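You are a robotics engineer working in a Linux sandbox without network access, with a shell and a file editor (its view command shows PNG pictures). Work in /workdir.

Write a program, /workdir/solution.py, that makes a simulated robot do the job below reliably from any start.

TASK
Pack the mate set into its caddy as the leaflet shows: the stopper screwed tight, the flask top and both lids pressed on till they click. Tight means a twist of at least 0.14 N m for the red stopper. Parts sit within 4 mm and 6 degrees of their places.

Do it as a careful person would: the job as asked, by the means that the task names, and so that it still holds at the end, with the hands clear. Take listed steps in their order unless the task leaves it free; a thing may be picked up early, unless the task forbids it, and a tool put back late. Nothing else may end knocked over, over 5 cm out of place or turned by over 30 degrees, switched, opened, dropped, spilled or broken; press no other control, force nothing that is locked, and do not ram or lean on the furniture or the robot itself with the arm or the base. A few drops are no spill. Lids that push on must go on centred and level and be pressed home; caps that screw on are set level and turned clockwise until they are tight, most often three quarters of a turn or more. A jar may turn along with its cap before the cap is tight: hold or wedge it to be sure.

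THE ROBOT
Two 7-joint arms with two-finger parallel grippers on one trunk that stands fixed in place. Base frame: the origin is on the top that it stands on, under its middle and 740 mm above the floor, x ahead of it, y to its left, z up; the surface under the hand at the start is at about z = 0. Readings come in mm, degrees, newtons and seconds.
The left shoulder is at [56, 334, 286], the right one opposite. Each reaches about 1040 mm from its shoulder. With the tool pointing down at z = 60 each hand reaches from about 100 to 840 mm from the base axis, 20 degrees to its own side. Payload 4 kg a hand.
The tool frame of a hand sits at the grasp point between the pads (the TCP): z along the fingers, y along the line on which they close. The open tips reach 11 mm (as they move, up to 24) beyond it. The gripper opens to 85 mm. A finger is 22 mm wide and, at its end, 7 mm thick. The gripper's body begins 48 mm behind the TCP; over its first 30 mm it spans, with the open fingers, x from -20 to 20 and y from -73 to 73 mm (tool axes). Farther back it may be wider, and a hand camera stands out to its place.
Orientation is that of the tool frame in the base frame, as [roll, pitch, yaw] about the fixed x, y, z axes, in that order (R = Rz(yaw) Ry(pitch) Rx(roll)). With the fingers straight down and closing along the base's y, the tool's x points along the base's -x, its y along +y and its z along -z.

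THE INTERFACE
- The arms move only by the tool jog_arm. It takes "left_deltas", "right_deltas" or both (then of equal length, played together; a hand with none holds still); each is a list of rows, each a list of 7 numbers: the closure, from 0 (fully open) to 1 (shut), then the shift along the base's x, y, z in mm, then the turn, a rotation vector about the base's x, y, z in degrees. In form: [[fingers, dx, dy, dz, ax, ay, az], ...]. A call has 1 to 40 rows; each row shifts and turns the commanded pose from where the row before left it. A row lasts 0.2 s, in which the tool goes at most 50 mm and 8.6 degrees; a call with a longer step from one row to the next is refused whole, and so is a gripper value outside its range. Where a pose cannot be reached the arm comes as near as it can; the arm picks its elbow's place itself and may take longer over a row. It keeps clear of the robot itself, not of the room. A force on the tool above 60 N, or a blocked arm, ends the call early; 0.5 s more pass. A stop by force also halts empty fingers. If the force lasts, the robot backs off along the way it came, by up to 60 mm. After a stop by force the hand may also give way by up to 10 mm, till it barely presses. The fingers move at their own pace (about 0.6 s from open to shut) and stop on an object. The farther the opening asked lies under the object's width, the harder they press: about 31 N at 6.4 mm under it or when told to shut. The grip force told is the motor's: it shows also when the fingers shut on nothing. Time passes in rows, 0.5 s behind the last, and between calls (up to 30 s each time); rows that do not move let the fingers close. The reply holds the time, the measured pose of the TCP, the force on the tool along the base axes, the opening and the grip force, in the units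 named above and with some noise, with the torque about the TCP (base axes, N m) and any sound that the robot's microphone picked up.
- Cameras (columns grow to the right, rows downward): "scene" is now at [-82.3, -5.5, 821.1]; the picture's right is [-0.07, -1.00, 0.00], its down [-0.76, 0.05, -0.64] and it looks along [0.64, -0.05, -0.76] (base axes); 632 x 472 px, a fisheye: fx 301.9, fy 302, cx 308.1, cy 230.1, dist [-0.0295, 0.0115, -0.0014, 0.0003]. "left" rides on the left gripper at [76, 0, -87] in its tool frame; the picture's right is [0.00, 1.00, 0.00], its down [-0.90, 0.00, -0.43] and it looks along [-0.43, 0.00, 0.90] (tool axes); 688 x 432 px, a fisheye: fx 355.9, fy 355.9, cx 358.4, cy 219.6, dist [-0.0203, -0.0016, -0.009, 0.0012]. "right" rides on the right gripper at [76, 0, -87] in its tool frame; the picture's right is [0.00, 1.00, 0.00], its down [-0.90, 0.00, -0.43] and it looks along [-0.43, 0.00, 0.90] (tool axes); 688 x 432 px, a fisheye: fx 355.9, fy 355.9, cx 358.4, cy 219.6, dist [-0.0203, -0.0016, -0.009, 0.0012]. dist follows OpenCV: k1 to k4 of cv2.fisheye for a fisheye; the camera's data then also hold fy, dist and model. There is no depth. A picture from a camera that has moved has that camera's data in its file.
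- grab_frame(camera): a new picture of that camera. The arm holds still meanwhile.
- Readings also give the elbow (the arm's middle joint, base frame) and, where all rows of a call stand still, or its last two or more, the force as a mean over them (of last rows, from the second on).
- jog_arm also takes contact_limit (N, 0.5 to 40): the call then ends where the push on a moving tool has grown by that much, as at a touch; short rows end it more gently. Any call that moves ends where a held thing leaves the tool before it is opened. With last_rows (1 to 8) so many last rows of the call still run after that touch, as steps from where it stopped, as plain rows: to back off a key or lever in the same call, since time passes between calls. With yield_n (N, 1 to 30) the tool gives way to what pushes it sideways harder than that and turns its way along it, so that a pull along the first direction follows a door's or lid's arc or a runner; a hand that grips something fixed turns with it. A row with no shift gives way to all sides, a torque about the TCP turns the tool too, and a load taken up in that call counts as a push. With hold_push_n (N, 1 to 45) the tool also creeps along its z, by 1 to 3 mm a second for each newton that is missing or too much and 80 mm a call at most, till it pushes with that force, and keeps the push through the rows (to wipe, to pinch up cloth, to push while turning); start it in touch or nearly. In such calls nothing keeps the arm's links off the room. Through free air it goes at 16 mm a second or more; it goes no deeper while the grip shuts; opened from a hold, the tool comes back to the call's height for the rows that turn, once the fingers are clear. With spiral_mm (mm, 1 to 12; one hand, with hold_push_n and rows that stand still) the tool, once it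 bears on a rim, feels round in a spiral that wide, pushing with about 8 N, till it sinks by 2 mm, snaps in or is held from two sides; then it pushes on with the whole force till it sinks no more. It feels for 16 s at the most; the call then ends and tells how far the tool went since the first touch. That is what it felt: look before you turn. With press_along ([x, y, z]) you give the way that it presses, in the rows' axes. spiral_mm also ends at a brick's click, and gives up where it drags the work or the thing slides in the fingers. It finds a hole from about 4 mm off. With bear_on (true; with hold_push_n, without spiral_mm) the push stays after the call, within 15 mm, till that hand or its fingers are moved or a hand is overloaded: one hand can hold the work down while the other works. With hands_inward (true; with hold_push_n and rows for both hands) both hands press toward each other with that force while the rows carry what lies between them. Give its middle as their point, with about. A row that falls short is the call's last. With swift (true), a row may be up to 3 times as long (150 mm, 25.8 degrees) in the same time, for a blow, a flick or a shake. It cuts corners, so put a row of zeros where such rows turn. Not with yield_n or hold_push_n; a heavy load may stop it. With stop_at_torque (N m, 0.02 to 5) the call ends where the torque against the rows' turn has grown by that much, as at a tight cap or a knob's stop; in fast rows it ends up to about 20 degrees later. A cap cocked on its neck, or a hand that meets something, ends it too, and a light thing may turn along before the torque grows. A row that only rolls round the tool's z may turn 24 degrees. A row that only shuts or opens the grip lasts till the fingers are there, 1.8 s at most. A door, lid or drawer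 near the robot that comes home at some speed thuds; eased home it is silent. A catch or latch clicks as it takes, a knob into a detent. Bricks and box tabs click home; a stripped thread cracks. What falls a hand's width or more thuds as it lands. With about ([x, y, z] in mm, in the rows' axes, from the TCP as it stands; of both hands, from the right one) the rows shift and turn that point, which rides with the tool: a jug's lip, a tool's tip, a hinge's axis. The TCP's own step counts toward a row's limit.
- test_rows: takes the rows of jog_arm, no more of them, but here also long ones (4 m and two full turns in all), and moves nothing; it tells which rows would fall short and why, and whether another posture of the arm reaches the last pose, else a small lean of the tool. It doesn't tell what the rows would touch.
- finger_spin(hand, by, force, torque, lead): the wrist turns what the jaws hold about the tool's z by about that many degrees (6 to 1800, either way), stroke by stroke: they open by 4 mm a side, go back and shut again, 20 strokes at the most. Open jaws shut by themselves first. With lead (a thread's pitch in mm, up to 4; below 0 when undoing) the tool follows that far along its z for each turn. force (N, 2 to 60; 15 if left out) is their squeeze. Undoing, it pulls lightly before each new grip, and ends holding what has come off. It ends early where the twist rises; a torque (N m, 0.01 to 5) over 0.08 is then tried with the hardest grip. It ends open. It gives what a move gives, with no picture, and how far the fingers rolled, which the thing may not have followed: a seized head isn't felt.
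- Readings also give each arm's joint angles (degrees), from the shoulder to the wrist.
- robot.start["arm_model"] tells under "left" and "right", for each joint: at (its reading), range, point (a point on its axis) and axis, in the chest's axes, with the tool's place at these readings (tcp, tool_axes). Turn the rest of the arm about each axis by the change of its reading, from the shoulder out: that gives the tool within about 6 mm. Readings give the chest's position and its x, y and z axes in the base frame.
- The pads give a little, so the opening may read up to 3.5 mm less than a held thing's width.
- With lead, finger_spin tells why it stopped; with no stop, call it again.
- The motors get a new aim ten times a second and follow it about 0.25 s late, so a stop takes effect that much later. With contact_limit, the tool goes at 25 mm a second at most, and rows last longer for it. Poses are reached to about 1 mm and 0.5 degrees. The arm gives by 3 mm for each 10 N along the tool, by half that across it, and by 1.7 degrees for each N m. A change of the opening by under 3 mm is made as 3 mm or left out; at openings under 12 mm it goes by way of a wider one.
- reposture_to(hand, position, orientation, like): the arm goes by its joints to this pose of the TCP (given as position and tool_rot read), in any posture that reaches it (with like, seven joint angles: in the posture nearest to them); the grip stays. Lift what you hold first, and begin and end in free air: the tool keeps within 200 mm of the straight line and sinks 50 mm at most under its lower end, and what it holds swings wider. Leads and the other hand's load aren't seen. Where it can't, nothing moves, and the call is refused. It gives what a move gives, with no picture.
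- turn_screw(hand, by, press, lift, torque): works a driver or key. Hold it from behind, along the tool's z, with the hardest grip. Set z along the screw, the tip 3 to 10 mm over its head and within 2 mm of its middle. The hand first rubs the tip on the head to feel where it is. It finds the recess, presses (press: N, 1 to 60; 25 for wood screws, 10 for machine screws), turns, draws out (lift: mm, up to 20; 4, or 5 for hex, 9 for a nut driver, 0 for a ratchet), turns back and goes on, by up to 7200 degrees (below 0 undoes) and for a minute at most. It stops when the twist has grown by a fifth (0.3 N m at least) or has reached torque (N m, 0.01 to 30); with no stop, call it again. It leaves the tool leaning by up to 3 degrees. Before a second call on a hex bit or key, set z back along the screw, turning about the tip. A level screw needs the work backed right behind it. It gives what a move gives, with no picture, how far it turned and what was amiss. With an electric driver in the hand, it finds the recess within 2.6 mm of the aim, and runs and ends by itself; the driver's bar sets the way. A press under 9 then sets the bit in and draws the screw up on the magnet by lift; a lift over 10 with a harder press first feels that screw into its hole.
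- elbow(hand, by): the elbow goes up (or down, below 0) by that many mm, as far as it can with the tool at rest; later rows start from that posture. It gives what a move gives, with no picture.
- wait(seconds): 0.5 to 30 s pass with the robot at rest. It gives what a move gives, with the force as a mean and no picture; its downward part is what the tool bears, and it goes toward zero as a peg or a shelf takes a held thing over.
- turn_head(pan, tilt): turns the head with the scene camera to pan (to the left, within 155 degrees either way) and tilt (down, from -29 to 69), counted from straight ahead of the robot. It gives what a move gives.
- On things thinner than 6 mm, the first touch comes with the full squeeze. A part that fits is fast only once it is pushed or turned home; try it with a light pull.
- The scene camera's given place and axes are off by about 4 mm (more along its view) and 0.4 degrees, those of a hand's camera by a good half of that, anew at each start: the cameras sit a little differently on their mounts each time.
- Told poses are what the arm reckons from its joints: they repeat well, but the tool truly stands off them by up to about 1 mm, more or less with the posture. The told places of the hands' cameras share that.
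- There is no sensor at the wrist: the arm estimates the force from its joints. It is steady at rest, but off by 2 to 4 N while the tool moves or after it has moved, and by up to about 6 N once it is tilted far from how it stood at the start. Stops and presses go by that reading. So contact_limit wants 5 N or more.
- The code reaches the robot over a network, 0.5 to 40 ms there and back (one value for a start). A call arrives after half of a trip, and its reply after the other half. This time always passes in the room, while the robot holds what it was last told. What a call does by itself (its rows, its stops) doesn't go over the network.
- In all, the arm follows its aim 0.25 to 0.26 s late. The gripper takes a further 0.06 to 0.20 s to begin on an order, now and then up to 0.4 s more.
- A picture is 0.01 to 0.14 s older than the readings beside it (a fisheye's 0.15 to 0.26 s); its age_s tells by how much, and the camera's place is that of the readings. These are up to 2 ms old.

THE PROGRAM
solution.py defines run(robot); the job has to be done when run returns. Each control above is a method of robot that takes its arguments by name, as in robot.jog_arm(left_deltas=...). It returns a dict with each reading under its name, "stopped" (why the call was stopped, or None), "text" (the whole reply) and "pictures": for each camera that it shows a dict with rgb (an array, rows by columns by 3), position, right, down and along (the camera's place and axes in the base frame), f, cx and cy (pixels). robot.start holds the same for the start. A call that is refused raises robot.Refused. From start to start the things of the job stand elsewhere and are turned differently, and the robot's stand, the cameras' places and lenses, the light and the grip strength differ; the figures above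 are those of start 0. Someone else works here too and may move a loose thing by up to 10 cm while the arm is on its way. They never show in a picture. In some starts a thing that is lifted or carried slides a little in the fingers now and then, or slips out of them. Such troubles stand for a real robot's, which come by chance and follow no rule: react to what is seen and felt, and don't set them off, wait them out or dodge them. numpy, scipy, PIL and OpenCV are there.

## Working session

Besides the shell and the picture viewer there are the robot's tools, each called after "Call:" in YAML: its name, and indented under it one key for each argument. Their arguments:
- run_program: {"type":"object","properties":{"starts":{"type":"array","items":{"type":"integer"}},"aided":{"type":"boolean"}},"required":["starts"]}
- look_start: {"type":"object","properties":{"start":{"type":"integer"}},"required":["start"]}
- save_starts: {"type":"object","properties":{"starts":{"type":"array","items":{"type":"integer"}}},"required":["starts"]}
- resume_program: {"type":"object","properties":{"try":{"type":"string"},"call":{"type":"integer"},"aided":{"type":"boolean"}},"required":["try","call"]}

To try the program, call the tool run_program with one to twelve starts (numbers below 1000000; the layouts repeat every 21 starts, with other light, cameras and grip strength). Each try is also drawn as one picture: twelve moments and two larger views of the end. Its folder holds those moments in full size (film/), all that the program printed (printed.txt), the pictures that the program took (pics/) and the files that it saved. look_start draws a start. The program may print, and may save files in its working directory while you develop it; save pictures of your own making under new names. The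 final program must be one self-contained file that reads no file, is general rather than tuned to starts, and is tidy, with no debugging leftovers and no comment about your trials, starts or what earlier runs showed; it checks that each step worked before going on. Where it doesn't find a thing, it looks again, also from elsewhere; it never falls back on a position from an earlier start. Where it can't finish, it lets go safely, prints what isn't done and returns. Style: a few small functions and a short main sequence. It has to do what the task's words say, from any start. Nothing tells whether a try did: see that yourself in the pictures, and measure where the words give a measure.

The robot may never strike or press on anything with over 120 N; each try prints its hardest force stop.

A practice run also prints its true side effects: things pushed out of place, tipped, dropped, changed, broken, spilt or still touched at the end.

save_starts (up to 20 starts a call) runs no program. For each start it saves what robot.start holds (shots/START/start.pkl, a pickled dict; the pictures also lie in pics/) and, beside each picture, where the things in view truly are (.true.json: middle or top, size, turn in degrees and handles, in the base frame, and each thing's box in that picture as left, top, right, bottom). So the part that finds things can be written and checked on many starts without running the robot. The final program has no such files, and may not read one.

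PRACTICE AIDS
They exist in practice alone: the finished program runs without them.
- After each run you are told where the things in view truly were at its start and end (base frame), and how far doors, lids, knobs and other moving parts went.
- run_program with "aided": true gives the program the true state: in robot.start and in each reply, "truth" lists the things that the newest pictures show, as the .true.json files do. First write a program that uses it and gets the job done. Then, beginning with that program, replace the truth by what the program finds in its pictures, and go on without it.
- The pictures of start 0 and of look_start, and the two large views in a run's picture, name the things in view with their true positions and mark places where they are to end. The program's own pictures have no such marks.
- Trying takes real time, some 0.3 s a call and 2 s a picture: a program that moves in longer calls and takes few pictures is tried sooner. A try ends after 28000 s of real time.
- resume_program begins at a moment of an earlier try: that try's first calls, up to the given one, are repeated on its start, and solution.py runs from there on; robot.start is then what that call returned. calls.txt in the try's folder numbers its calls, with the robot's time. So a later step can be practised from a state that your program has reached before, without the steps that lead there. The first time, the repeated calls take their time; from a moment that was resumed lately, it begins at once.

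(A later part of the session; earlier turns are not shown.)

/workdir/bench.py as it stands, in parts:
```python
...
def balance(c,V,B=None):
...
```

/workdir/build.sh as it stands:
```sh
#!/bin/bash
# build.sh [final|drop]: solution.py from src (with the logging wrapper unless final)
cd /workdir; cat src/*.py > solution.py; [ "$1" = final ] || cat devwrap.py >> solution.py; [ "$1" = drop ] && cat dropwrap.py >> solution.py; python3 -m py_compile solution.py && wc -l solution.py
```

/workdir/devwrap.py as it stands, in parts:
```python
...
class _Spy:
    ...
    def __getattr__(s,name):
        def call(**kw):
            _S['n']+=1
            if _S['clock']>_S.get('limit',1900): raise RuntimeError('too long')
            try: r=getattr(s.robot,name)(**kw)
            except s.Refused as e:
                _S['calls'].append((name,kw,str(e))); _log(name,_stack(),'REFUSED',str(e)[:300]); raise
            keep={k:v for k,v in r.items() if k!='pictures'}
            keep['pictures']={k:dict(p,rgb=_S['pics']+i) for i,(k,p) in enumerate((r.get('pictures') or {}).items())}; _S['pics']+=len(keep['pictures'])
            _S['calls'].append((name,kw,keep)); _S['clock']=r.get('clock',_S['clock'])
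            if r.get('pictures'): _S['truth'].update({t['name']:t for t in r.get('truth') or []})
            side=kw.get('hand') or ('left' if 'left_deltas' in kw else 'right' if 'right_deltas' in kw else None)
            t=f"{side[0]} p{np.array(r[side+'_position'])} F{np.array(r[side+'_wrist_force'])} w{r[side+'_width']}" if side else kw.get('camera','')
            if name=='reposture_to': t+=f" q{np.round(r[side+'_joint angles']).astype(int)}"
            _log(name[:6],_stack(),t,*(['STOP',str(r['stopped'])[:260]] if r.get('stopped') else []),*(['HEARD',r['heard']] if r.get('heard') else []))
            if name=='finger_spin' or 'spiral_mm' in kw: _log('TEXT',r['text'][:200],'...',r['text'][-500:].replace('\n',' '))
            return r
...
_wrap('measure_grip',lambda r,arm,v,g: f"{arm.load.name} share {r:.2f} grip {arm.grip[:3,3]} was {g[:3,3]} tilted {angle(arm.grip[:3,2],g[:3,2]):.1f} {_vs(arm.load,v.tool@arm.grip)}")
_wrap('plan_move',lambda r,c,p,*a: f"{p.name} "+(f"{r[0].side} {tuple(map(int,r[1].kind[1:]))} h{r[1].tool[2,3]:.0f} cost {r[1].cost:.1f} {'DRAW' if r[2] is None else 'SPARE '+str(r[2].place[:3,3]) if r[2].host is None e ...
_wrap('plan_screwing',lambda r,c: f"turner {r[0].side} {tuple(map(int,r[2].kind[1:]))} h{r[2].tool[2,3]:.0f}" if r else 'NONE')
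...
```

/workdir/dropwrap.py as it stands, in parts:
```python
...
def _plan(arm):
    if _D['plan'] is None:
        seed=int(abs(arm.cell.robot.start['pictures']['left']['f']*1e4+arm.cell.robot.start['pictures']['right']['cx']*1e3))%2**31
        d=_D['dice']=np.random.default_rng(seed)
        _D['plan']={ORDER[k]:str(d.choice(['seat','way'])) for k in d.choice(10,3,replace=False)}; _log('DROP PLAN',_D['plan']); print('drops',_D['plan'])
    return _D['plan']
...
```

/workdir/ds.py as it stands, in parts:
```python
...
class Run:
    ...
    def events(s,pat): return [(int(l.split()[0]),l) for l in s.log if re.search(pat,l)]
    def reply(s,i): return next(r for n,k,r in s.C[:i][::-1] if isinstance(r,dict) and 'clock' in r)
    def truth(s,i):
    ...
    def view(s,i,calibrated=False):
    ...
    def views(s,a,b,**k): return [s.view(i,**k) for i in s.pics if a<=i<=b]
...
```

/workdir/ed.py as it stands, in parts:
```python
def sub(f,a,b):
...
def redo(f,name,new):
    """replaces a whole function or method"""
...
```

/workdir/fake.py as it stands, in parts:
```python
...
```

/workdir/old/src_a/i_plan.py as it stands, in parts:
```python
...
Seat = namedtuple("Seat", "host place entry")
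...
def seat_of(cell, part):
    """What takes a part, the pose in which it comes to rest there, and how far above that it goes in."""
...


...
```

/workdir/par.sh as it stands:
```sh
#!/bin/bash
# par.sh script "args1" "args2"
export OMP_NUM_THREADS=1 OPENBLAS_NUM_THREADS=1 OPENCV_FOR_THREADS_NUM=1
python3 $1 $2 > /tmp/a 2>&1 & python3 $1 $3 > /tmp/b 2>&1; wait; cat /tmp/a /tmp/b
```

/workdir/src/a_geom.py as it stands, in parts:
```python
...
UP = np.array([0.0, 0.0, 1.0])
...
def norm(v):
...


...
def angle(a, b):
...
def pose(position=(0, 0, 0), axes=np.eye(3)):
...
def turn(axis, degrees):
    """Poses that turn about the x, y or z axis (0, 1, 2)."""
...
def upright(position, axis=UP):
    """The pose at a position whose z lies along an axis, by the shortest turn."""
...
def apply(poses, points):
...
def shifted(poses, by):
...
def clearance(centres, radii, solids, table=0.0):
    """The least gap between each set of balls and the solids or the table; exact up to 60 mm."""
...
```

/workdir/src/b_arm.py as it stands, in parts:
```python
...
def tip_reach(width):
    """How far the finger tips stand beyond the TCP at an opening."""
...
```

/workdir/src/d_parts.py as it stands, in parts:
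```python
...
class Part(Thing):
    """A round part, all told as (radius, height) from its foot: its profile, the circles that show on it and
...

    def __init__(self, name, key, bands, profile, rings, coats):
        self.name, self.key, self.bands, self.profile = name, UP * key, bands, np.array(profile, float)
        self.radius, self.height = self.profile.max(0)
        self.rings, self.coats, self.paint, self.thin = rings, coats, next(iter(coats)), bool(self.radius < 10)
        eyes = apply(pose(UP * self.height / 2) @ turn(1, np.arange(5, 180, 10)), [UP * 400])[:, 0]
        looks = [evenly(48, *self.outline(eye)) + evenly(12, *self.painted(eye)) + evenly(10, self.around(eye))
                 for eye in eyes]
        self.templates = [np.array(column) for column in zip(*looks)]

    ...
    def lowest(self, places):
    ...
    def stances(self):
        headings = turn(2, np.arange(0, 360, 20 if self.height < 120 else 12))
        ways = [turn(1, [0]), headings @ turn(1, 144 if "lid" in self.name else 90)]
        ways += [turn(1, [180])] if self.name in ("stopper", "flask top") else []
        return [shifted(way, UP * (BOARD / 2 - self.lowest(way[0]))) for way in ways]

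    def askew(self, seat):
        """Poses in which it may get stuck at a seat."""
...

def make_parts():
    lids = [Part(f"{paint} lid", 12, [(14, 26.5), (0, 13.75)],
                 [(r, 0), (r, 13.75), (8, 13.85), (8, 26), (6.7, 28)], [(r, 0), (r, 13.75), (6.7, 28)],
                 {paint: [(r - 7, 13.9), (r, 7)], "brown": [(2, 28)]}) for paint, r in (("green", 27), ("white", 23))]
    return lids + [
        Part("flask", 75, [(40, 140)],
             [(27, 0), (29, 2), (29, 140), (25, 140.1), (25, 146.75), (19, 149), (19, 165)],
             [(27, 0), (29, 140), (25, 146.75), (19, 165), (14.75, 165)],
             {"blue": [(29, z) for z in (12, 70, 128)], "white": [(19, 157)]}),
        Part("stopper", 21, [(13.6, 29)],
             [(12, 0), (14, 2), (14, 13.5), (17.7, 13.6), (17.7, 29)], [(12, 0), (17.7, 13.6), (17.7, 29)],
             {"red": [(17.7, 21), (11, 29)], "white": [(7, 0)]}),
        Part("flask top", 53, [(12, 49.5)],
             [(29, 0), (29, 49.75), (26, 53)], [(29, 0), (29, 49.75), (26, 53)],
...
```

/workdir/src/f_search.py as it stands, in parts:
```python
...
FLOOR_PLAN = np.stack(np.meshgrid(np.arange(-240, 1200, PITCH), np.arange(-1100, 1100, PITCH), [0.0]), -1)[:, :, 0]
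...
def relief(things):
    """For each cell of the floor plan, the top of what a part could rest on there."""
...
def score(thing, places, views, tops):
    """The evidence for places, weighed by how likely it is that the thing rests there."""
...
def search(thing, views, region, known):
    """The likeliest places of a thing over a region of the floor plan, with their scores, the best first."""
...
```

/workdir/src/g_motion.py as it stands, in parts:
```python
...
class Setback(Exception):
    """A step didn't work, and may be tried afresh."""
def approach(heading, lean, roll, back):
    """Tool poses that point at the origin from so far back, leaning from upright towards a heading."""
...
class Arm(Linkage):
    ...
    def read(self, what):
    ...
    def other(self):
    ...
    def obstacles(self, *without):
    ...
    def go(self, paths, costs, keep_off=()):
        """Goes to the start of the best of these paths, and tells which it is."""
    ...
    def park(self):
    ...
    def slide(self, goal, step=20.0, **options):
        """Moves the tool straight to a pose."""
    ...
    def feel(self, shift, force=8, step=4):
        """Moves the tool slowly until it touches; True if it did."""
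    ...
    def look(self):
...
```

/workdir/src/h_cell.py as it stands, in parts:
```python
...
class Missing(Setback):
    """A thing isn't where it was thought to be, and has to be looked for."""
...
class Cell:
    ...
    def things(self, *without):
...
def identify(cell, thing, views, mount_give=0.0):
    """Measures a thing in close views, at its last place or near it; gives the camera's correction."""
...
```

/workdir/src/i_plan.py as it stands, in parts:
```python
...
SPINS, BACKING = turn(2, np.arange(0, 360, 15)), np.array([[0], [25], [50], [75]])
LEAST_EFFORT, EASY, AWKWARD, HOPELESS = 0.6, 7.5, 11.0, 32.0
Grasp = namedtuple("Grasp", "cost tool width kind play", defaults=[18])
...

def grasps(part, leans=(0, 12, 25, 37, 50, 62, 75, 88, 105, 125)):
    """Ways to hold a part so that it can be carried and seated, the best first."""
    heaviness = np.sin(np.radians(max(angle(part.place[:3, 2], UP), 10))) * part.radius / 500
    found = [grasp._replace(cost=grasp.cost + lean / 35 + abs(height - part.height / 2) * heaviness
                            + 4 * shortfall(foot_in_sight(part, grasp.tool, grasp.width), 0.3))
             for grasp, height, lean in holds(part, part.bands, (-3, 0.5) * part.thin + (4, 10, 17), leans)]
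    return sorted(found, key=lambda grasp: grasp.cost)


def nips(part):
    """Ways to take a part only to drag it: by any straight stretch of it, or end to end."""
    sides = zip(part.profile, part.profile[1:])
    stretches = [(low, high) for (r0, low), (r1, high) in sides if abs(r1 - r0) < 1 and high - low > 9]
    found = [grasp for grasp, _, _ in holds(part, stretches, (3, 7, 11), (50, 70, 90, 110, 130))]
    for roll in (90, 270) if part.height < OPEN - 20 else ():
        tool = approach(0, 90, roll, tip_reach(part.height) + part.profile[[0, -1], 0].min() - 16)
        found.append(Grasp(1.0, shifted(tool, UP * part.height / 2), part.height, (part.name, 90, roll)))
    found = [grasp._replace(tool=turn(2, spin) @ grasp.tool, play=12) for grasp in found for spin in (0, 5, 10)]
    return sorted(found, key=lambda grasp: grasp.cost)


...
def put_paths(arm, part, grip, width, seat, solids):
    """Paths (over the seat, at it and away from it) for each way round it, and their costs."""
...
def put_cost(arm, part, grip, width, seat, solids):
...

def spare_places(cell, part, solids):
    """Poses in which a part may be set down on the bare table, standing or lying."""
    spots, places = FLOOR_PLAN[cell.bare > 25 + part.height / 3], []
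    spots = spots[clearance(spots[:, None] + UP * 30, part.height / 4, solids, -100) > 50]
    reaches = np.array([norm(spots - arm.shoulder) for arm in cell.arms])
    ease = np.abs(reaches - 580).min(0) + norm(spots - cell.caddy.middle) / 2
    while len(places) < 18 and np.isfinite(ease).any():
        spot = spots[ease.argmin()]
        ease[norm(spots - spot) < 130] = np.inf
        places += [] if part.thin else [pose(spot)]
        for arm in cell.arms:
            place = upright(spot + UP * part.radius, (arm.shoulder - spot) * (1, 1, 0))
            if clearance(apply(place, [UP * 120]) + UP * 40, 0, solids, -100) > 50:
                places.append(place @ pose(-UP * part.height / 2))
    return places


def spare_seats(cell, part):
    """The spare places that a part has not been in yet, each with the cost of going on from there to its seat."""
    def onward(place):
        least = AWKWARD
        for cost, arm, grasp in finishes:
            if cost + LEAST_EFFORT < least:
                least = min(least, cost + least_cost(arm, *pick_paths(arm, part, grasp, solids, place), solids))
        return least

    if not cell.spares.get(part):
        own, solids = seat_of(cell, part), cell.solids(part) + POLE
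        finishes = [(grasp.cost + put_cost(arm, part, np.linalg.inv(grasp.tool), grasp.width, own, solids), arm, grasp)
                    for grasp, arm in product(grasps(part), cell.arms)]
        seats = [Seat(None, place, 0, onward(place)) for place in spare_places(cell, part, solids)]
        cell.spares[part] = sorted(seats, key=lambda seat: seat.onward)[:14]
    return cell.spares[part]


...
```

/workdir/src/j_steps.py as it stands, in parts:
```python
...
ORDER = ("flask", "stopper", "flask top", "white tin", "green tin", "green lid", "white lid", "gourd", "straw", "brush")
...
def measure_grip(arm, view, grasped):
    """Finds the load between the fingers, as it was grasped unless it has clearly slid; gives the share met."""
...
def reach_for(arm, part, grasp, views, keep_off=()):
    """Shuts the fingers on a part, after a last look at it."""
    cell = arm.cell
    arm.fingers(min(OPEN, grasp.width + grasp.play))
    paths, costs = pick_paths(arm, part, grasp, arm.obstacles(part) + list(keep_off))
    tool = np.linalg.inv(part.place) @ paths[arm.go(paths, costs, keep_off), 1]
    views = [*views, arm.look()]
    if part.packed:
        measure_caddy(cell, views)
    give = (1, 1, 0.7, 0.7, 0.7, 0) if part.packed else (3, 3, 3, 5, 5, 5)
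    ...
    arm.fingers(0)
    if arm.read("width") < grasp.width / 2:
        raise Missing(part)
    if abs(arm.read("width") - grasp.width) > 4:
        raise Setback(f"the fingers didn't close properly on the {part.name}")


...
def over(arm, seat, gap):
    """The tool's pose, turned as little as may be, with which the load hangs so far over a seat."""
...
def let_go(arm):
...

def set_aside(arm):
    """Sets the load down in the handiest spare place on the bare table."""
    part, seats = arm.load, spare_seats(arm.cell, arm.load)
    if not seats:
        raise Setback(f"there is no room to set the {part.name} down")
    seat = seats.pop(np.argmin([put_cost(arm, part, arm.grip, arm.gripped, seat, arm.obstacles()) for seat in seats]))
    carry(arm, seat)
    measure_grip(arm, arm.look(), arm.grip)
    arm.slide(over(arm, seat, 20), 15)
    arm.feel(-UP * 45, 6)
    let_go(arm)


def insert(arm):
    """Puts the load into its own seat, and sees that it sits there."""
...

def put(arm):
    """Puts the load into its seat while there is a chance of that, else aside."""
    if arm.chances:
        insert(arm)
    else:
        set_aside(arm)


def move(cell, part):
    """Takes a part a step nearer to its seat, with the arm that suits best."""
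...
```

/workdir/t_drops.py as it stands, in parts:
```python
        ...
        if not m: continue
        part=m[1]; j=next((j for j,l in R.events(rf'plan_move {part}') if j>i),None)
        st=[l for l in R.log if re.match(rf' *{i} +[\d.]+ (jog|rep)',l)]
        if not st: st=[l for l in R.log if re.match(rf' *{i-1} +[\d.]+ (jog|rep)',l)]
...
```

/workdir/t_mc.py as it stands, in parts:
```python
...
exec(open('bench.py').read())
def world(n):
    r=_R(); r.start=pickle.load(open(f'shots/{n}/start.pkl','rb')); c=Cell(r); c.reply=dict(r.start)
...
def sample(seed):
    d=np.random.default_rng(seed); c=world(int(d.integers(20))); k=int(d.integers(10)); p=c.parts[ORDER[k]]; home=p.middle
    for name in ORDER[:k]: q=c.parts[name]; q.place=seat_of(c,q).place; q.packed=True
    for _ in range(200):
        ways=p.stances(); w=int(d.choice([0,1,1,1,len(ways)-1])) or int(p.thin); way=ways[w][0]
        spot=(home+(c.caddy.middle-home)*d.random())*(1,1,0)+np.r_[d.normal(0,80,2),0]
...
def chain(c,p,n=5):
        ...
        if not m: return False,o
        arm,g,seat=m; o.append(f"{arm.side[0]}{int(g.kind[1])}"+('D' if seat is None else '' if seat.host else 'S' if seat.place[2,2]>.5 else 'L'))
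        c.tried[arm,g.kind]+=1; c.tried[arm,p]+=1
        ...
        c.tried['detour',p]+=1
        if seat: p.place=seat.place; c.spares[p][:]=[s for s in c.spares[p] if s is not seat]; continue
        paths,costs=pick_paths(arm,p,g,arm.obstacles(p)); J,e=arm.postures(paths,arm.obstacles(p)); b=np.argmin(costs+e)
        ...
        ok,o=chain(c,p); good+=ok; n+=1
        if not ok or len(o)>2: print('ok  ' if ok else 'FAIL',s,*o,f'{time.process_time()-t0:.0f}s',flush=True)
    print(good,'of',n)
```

View /workdir/v/a.png

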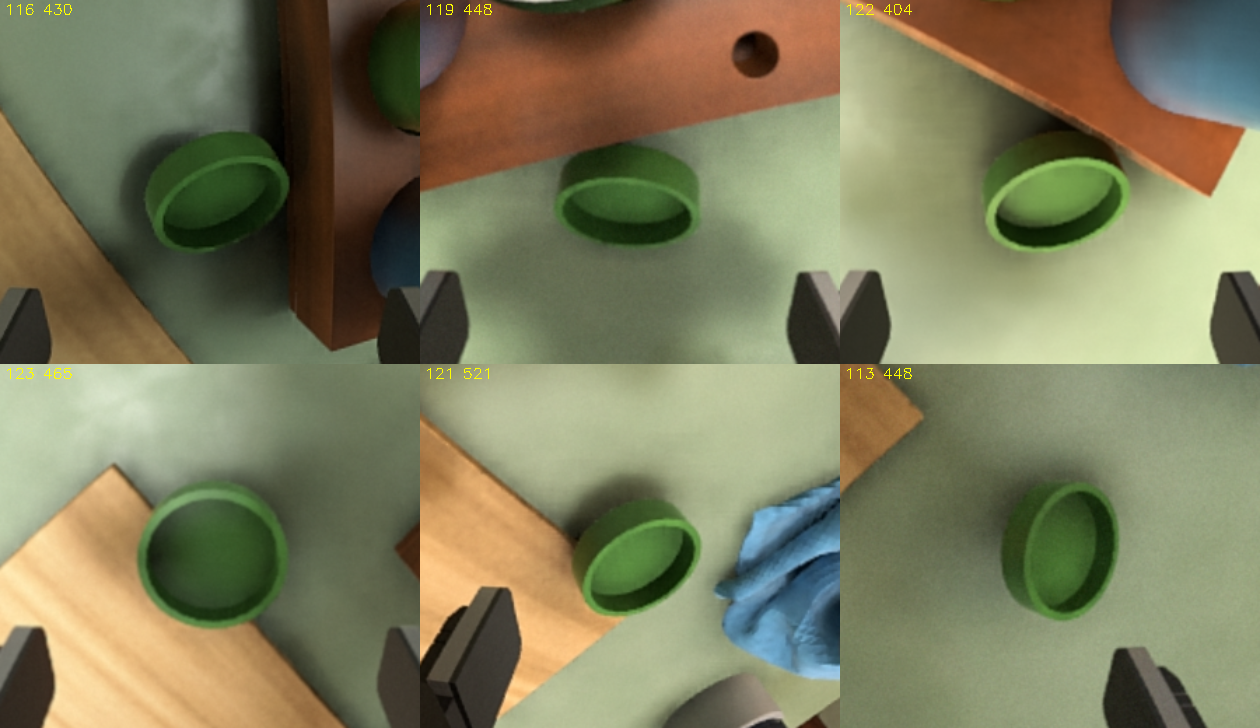

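```bash
cd /workdir && python3 - <<'EOF'
exec(open('ed.py').read())
sub('d','''        ways = [turn(1, [0]), headings @ turn(1, 144 if "lid" in self.name else 90)]
        ways += [turn(1, [180])] if self.name in ("stopper", "flask top") else []
''','''        ways = [turn(1, [0]), headings @ turn(1, self.fallen)] + [turn(1, [180])] * (self.height < 60)
''')
sub('d','''    def __init__(self, name, key, bands, profile, rings, coats):
''','''    fallen, tips = 90, ()

    def __init__(self, name, key, bands, profile, rings, coats):
''')
sub('d','''def make_parts():
    lids = [Part(f"{paint} lid", 12, [(14, 26.5), (0, 13.75)],
                 [(r, 0), (r, 13.75), (8, 13.85), (8, 26), (6.7, 28)], [(r, 0), (r, 13.75), (6.7, 28)],
                 {paint: [(r - 7, 13.9), (r, 7)], "brown": [(2, 28)]}) for paint, r in (("green", 27), ("white", 23))]
    return lids + [
''','''class Lid(Part):
    """A lid with a knob. Once fallen over it leans on the knob; from the tilts in tips it falls back upright."""

    fallen, tips, wall = 144, (35, 55), 3.0

    def __init__(self, paint, r):
        super().__init__(f"{paint} lid", 12, [(14, 26.5), (0, 13.75)],
                         [(r, 0), (r, 13.75), (8, 13.85), (8, 26), (6.7, 28)],
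                         [(r, 0), (r - self.wall, 0), (r, 13.75), (6.7, 28)],
                         {paint: [(r - 7, 13.9), (r, 7), (r - 12, 0)], "brown": [(2, 28)]})


def make_parts():
    return [
        Lid("green", 27), Lid("white", 23),
''')
sub('i','''"""Ways to take a part only to drag it: by any straight stretch of it, or end to end."""''','''"""Ways to take a part only to drag it: by any straight stretch of it, end to end, or a lid by its wall."""''')
sub('i','''    found = [grasp._replace(tool=turn(2, spin)''','''    for lean, roll in product((155, 180, 205), (0, 180)) if isinstance(part, Lid) else ():
        tool = shifted(approach(0, lean, roll, tip_reach(part.wall)), (0, part.radius - part.wall / 2, 5.5))
        found.append(Grasp(1.0, tool, part.wall, (part.name, lean, roll)))
    found = [grasp._replace(tool=turn(2, spin)''')
redo('i','spare_places','''
def spare_places(cell, part, solids):
    """Poses in which a part may be let go on the bare table, each with the pose in which it then rests."""
    def tilted(spot, tilt, towards):
        place = upright(spot, apply(upright((0, 0, 0), towards * (1, 1, 0)), [UP])[0] * np.sin(np.radians(tilt))
                        + UP * np.cos(np.radians(tilt))) @ pose(-UP * part.height / 2)
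        return shifted(place, -UP * part.lowest(place))
''')
redo('i','spare_places','''
def spare_spots(cell, part, solids):
    """Spots on the bare table with room for a part, handy for an arm and for the caddy."""
    spots = FLOOR_PLAN[cell.bare > 25 + part.height / 3]
    spots = spots[clearance(spots[:, None] + UP * 30, part.height / 4, solids, -100) > 50]
    reaches = np.array([norm(spots - arm.shoulder) for arm in cell.arms])
    ease = np.abs(reaches - 580).min(0) + norm(spots - cell.caddy.middle) / 2
    for _ in range(7):
        if np.isfinite(ease).any():
            spot = spots[ease.argmin()]
            ease[norm(spots - spot) < 130] = np.inf
            yield spot


def spare_poses(cell, part, spot, solids):
    """Poses in which a part may be let go at a spot: those from which it stands, and those in which it lies."""
    def tilted(heading, tilt):
        place = pose(spot) @ turn(2, heading) @ turn(1, tilt) @ pose(-UP * part.height / 2)
        return shifted(place, -UP * part.lowest(place))

    headings = [np.degrees(np.arctan2(*(arm.shoulder - spot)[1::-1])) for arm in cell.arms]
    headings = [heading for heading in headings
                if clearance(apply(pose(spot) @ turn(2, heading), [(120, 0, 60)]), 0, solids, -100) > 50]
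    standing = [] if part.thin else [pose(spot)] + [tilted(heading, -tip) for heading in headings for tip in part.tips]
    return standing, [tilted(heading, part.fallen) for heading in headings]
''')
sub('i','''        seats = [Seat(None, place, 0, onward(place)) for place in spare_places(cell, part, solids)]
        cell.spares[part] = sorted(seats, key=lambda seat: seat.onward)[:14]
''','''        seats = []
        for spot in spare_spots(cell, part, solids):
            standing, lying = spare_poses(cell, part, spot, solids)
            costs = [onward(place) for place in standing[:1]] * len(standing) + [onward(place) for place in lying]
            seats += [Seat(None, place, 0, cost) for place, cost in zip(standing + lying, costs)]
        cell.spares[part] = sorted(seats, key=lambda seat: seat.onward)
''')
sub('i',"0.6, 7.5, 11.0, 32.0","0.6, 7.5, 11.0, 40.0")
sub('j','''    if arm.read("width") < grasp.width / 2:
        raise Missing(part)
    if abs(arm.read("width") - grasp.width) > 4:
        raise Setback(f"the fingers didn't close properly on the {part.name}")
''','''    if abs(arm.read("width") - grasp.width) > 4:
        raise Setback(f"the fingers close askew on the {part.name}") if arm.read("width") > 1 else Missing(part)
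''')
redo('j','carry','''
def carrying_cost(arm, seat):
    return put_cost(arm, arm.load, arm.grip, arm.gripped, seat, arm.obstacles())


def carry(arm, seat):
    arm.go(*put_paths(arm, arm.load, arm.grip, arm.gripped, seat, arm.obstacles()))
''')
redo('j','set_aside','''
def set_aside(arm):
    """Sets the load down in the handiest spare place on the bare table, or else where it was taken from."""
    cell, part = arm.cell, arm.load
    seats = [*spare_seats(cell, part), Seat(None, part.place, 0, HOPELESS)]
    seat = min(seats, key=lambda seat: carrying_cost(arm, seat))
    cell.spares[part] = [other for other in seats[:-1] if other is not seat]
    carry(arm, seat)
    measure_grip(arm, arm.look(), arm.grip)
    arm.slide(over(arm, seat, 20), 15)
    arm.feel(-UP * 45, 6)
    let_go(arm)
''')
redo('j','put','''
def put(arm):
    """Puts the load into its seat while there is a chance of that, else aside."""
    arm.other.park()
    if arm.chances and np.isfinite(carrying_cost(arm, seat_of(arm.cell, arm.load))):
        insert(arm)
    else:
        set_aside(arm)
''')
sub('dropwrap.py',"seed=int(abs(arm.cell.robot.start['pictures']['left']['f']*1e4+arm.cell.robot.start['pictures']['right']['cx']*1e3))%2**31","seed=int(arm.cell.robot.start['pictures']['left']['rgb'].sum())")
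sub('devwrap.py',"'SPARE '+str(r[2].place[:3,3]) if","'SPARE '+str(r[2].place[:3,3].round())+' T%.0f'%angle(r[2].place[:3,2],UP) if")
sub('t_mc.py',"""'S' if seat.place[2,2]>.5 else 'L'))""","""'S' if seat.place[2,2]>.99 else 'T%.0f'%angle(seat.place[:3,2],UP)))""")
sub('t_mc.py',"if seat: p.place=seat.place;","if seat: p.place=seat.place if seat.place[2,2]<.5 else pose(seat.place[:3,3]*(1,1,0));")
sub('t_mc.py',"k=int(d.integers(10));","k=int(d.choice(KS));")
sub('t_mc.py',"w=int(d.choice([0,1,1,1,len(ways)-1]))","w=int(d.choice([0]*(len(KS)>2)+[1,1,1,len(ways)-1]))")
sub('t_mc.py',"def world(n):","KS=eval(os.environ.get('KS','range(10)'))\ndef world(n):")
sub('t_mc.py',"if not ok or len(o)>2:","if not ok or len(o)>2 or len(KS)<3:")
EOF
sed -n '/^def spare_spots/,/^def unease/p' src/i_plan.py | head -5; ./build.sh; awk 'length>120{print FILENAME": "FNR}' src/*.py; KS="[5,6]" timeout 500 ./par.sh t_mc.py "0 11 1" "40 51 1"; cat /tmp/a /tmp/b | wc -l
```

```text
def spare_spots(cell, part, solids):
    """Spots on the bare table with room for a part, handy for an arm and for the caddy."""
    spots = FLOOR_PLAN[cell.bare > 25 + part.height / 3]
    spots = spots[clearance(spots[:, None] + UP * 30, part.height / 4, solids, -100) > 50]
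    reaches = np.array([norm(spots - arm.shoulder) for arm in cell.arms])
1944 solution.py
Traceback (most recent call last):
  File "/workdir/t_mc.py", line 40, in <module>
    c,p,room=sample(seed); t0=time.process_time(); s=f"{seed} {p.name} T{angle(p.place[:3,2],UP):.0f} at {p.middle[:2].round()} room {min(room,99):.0f} dcad {c.caddy.solids()[0].distance(p.middle):.0f} dcol {min(norm((p.middle-a.shoulder)[:2]) for a in c.arms):.0f}"
             ~~~~~~^^^^^^
  File "/workdir/t_mc.py", line 17, in sample
    ways=p.stances(); w=int(d.choice([0]*(len(KS)>2)+[1,1,1,len(ways)-1])) or int(p.thin); way=ways[w][0]
  File "/workdir/src/d_parts.py", line 221, in stances
    ways = [turn(1, [0]), headings @ turn(1, self.fallen)] + [turn(1, [180])] * (self.height < 60)
                                                             ~~~~~~~~~~~~~~~~~^~~~~~~~~~~~~~~~~~~~
TypeError: can't multiply sequence by non-int of type 'numpy.bool'
Traceback (most recent call last):
  File "/workdir/t_mc.py", line 40, in <module>
    c,p,room=sample(seed); t0=time.process_time(); s=f"{seed} {p.name} T{angle(p.place[:3,2],UP):.0f} at {p.middle[:2].round()} room {min(room,99):.0f} dcad {c.caddy.solids()[0].distance(p.middle):.0f} dcol {min(norm((p.middle-a.shoulder)[:2]) for a in c.arms):.0f}"
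             ~~~~~~^^^^^^
  File "/workdir/t_mc.py", line 17, in sample
    ways=p.stances(); w=int(d.choice([0]*(len(KS)>2)+[1,1,1,len(ways)-1])) or int(p.thin); way=ways[w][0]
  File "/workdir/src/d_parts.py", line 221, in stances
    ways = [turn(1, [0]), headings @ turn(1, self.fallen)] + [turn(1, [180])] * (self.height < 60)
                                                             ~~~~~~~~~~~~~~~~~^~~~~~~~~~~~~~~~~~~~
TypeError: can't multiply sequence by non-int of type 'numpy.bool'
20
```

```bash
cd /workdir && python3 - <<'EOF'
exec(open('ed.py').read())
sub('d','''        ways = [turn(1, [0]), headings @ turn(1, self.fallen)] + [turn(1, [180])] * (self.height < 60)
''','''        ways = [turn(1, [0]), headings @ turn(1, self.fallen)] + ([turn(1, [180])] if self.height < 60 else [])
''')
EOF
./build.sh; KS="[5,6]" timeout 560 ./par.sh t_mc.py "0 11 1" "40 51 1" >/dev/null; cat /tmp/a /tmp/b | tail -30
```

```text
1944 solution.py
ok   0 white lid T144 at [321. 219.] room 84 dcad 123 dcol 284 r105T55 l12 26s
ok   1 white lid T180 at [239. 290.] room 99 dcad 183 dcol 183 r180D100 l125T144 l105T55 l0 46s
ok   2 green lid T144 at [816. 283.] room 99 dcad 308 dcol 758 l105T55 r0 20s
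ok   3 green lid T144 at [653. 136.] room 61 dcad 90 dcol 624 l105T55 r0 18s
ok   4 white lid T180 at [585. 164.] room 48 dcad 71 dcol 551 r125T144 l105T55 l0 28s
ok   5 white lid T144 at [679. 235.] room 99 dcad 140 dcol 626 l105T55 r0 20s
ok   6 white lid T144 at [568. 519.] room 99 dcad 204 dcol 542 l105T55 l0 19s
FAIL 7 white lid T180 at [885. 217.] room 99 dcad 177 dcol 833 l155D100 l205D100 l180D0 l180D40 l155D100 45s
ok   8 green lid T144 at [560. 402.] room 27 dcad 56 dcol 505 l105T55 l0 17s
ok   9 white lid T180 at [624. 459.] room 99 dcad 146 dcol 578 l125T144 r105T55 l0 26s
ok   10 white lid T144 at [543.  95.] room 11 dcad 27 dcol 537 l205D100 l125T55 l0 26s
10 of 11
ok   40 white lid T144 at [783. 117.] room 99 dcad 160 dcol 754 r88T55 l0 17s
ok   41 white lid T180 at [764.  83.] room 72 dcad 94 dcol 746 l155D100 r205D70 l180D70 r125T144 r88 43s
ok   42 white lid T144 at [ 619. -104.] room 38 dcad 59 dcol 603 l155D100 r105T55 r0 29s
ok   43 white lid T180 at [359. 132.] room 48 dcad 191 dcol 359 l125T144 l105T55 l0 37s
ok   44 green lid T180 at [827. 308.] room 99 dcad 297 dcol 767 l155D100 l180D100 r125T144 r88 35s
ok   45 white lid T144 at [689. 135.] room 1 dcad 27 dcol 658 l205D100 l180D100 l105T55 r12 31s
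ok   46 white lid T144 at [527.  25.] room 15 dcad 32 dcol 558 l105T55 l0 23s
ok   47 white lid T144 at [ 413. -177.] room 13 dcad 34 dcol 384 r180D40 l125T144 r125T144 r105T55 l12 48s
ok   48 green lid T180 at [181. 265.] room 51 dcad 195 dcol 137 r155D40 l130D100 r125T144 r88T55 l0 37s
ok   49 green lid T180 at [613. 240.] room 35 dcad 80 dcol 560 l180D70 l125T144 l105T55 r12 34s
ok   50 white lid T144 at [360. 230.] room 20 dcad 224 dcol 316 l105T55 l0 25s
11 of 11
```

```bash
cd /workdir && python3 - <<'EOF'
exec(open('ed.py').read())
sub('i',"88, 105, 125))","88, 105, 125, 145))")
EOF
./build.sh; KS="[5,6]" timeout 560 ./par.sh t_mc.py "only 7 41 1 12 13 14 15 16" "only 44 47 48 17 18 19 20" >/dev/null; cat /tmp/a /tmp/b | tail -30
```

```text
1944 solution.py
FAIL 7 white lid T180 at [885. 217.] room 99 dcad 177 dcol 833 l155D100 l205D100 r145T144 l145T144 r105T55 75s
ok   41 white lid T180 at [764.  83.] room 72 dcad 94 dcol 746 l155D100 r145T144 l105T55 r0 51s
ok   1 white lid T180 at [239. 290.] room 99 dcad 183 dcol 183 r180D100 l145T144 l105T55 l0 62s
ok   12 green lid T180 at [352. 141.] room 45 dcad 72 dcol 347 l145T144 r145T144 r105T55 l0 67s
ok   13 white lid T144 at [350.  99.] room 37 dcad 61 dcol 371 l75T55 r0 33s
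ok   14 white lid T180 at [544. 244.] room 99 dcad 296 dcol 492 l145T144 r105T55 r0 35s
FAIL 15 white lid T180 at [694.  46.] room 66 dcad 89 dcol 694 l155D70 r205D70 l180D100 r145T144 l145T144 79s
ok   16 white lid T180 at [509. 240.] room 20 dcad 42 dcol 458 r145T144 l105T55 l0 38s
6 of 8
ok   44 green lid T180 at [827. 308.] room 99 dcad 297 dcol 767 l155D100 l180D100 r145T144 l88T55 r12 55s
FAIL 47 white lid T144 at [ 413. -177.] room 13 dcad 34 dcol 384 r180D40 l145T144 r145T144 r145T144 r105T55 71s
ok   48 green lid T180 at [181. 265.] room 51 dcad 195 dcol 137 r155D40 l130D100 r145T144 r105T55 l0 51s
ok   17 white lid T144 at [552. 615.] room 65 dcad 269 dcol 568 l145T144 l105T55 l0 33s
FAIL 18 green lid T144 at [143. 311.] room 7 dcad 320 dcol 85 r205D100 l155D70 r145T144 l125T144 l145T144 71s
ok   19 green lid T144 at [712. 226.] room 25 dcad 124 dcol 660 r88T55 l0 17s
ok   20 green lid T144 at [215. 182.] room 20 dcad 215 dcol 214 l105T55 l0 29s
5 of 7
```

```bash
cd /workdir && cat > t_lid.py <<'EOF'
exec(open('bench.py').read())
for n in sys.argv[1:]:
    R=Run(f'034_start{n}'); c=R.cell(R.surveyed); B=balance(c,R.views(0,R.surveyed)); t0=R.events('DROPPING green lid')[0][0]; o=[]
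    for i,l in R.events(r'search green lid v2'):
        cs=[k for k in R.pics if k<=i][-2:]
        if i<t0 or 'look_round' not in R.ctx[cs[0]] or len(o)>6: continue
        c=R.cell(i); p=c.parts['green lid']; T=R.truth(i)['green lid']
        for k in ORDER[:5]: q=c.parts[k]; q.place=seat_of(c,q).place; q.packed=True
        p.place=pose(np.array(T['centre'])+(8,-6,-14)); p.hunches=p.askew(seat_of(c,p).place)
        V=[R.view(k) for k in cs]; balance(c,V,B)
        try: identify(c,p,V); o.append(f"t{T['tilt']} T{angle(p.place[:3,2],UP):.0f} e{norm(p.middle-T['centre']):.1f} s{score(p,p.place[None],V,relief(c.things(p)))[0]:.2f}")
        except Missing: o.append(f"t{T['tilt']} MISS@{i}")
    print(n,' | '.join(o),flush=True)
EOF
timeout 500 ./par.sh t_lid.py "112 113 120" "121 123 119"
```

```text
112 t125 T125 e2.0 s0.58 | t180 T179 e1.6 s0.50 | t180 T180 e0.4 s0.55 | t145 T144 e0.5 s0.59 | t145 T145 e0.5 s0.56 | t145 T144 e1.7 s0.55 | t145 T144 e1.8 s0.55
113 t145 T144 e1.1 s0.51 | t145 T144 e0.7 s0.51 | t145 T144 e1.3 s0.42 | t180 T179 e0.6 s0.51 | t180 T179 e0.9 s0.47 | t180 T179 e0.9 s0.50 | t180 T179 e0.9 s0.51
120 t145 T144 e1.3 s0.55 | t145 T144 e1.0 s0.55 | t145 T144 e1.3 s0.49 | t145 T144 e0.5 s0.58 | t180 T179 e1.4 s0.54 | t180 T179 e1.6 s0.50 | t180 T180 e1.3 s0.53
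121 t145 T144 e1.7 s0.44 | t145 T145 e0.8 s0.42 | t145 T144 e0.8 s0.56 | t145 T144 e1.9 s0.58 | t145 T144 e1.1 s0.60 | t180 T180 e0.8 s0.60 | t180 T179 e1.6 s0.53
123 t145 T144 e0.7 s0.56 | t180 T180 e0.7 s0.55 | t180 T179 e0.8 s0.54 | t180 T179 e0.7 s0.54 | t180 T179 e0.7 s0.55 | t180 T179 e0.5 s0.50 | t180 T179 e0.2 s0.58
119 t145 T144 e1.1 s0.56 | t145 T144 e1.1 s0.56 | t145 T144 e1.1 s0.56 | t145 T144 e1.0 s0.56 | t145 T144 e1.0 s0.56 | t145 T144 e1.1 s0.56 | t145 T144 e1.0 s0.56
```

```bash
cd /workdir && cat > t_d2.py <<'EOF'
exec(open('bench.py').read())
for name in sorted(k for k in os.listdir('keep') if k.startswith(sys.argv[1])):
    R=Run(name); o=[]
    for i,l in R.events(r'DROPPING'):
        part=re.search(r'DROPPING (.*) (seat|way)',l); how=part[2]; part=part[1]
        if len(sys.argv)>2 and part not in sys.argv[2:]: continue
        j=next((j for j,l in R.events(rf'plan_move {part}') if j>i),None); k,g=[(j,l) for j,l in R.events(rf'measure_grip {part}') if j<=i][-1]
        side=[l for l in R.log if re.match(rf' *{i} +[\d.]+ (jog|rep)',l)][0]; side='left' if ' l p' in side else 'right'
        a=R.truth(k)[part]; b=R.truth(j or 9999)[part]; d=np.array(R.reply(i)[side+'_position'])-R.reply(k)[side+'_position']; m=a['centre']+d
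        o.append(f"{part} {how} from {m.round()} -> {norm((b['centre']-m)[:2]):.0f} mm z{b['centre'][2]:.0f} t{b['tilt']}")
    print(name[9:],' | '.join(o))
EOF
python3 t_d2.py 034 flask "green tin"
```

```text
112 flask way from [612. -70. 181.] -> 13 mm z83 t0 | green tin seat from [538. -48. 127.] -> 11 mm z79 t12
113 flask way from [602. 126. 204.] -> 14 mm z83 t0 | green tin seat from [587. 260. 135.] -> 15 mm z62 t0
114 flask way from [724. 246. 221.] -> 509 mm z-711 t90 | green tin seat from [580. 205. 128.] -> 58 mm z68 t121
115 flask way from [808. -61.  97.] -> 9 mm z29 t90 | green tin seat from [617. 224. 128.] -> 6 mm z62 t0
116 flask way from [439.  97. 226.] -> 16 mm z83 t0 | green tin seat from [548. 184. 129.] -> 2 mm z62 t0
117 flask way from [585.  49. 180.] -> 1178 mm z-711 t90 | green tin seat from [502. 136. 128.] -> 17 mm z70 t66
118 flask way from [440.  86. 191.] -> 101 mm z36 t85 | green tin seat from [543. 104. 128.] -> 5 mm z62 t0
119 flask way from [559.  67. 199.] -> 13 mm z91 t0 | green tin seat from [568. 278. 128.] -> 15 mm z82 t20
120 flask way from [495. 168. 268.] -> 3 mm z29 t90 | green tin seat from [480. -34. 127.] -> 1 mm z62 t0
121 flask way from [352.  51. 187.] -> 14 mm z83 t0 | green tin seat from [477. 112. 127.] -> 0 mm z62 t0
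122 flask way from [639. 241. 214.] -> 232 mm z29 t90 | green tin seat from [515. 213. 126.] -> 5 mm z62 t0
123 flask way from [452.  46. 181.] -> 162 mm z47 t110 | green tin seat from [539. 107. 128.] -> 1 mm z62 t0
```

```bash
cd /workdir && sed -i "s/\]>4/]>3/g" dropwrap.py && grep -c "\]>3" dropwrap.py && ./build.sh && timeout 400 ./par.sh sim.py "6" "10" && rm -rf old/src_035; cp -r src old/src_035 && ./build.sh drop
```

```text
2
1944 solution.py
== 6
The mate set is packed.
clock 1006 real 57 cpu 55 calls 570 pics 99 MB 142
== 10
The mate set is packed.
clock 957 real 61 cpu 59 calls 526 pics 92 MB 133
1988 solution.py
```

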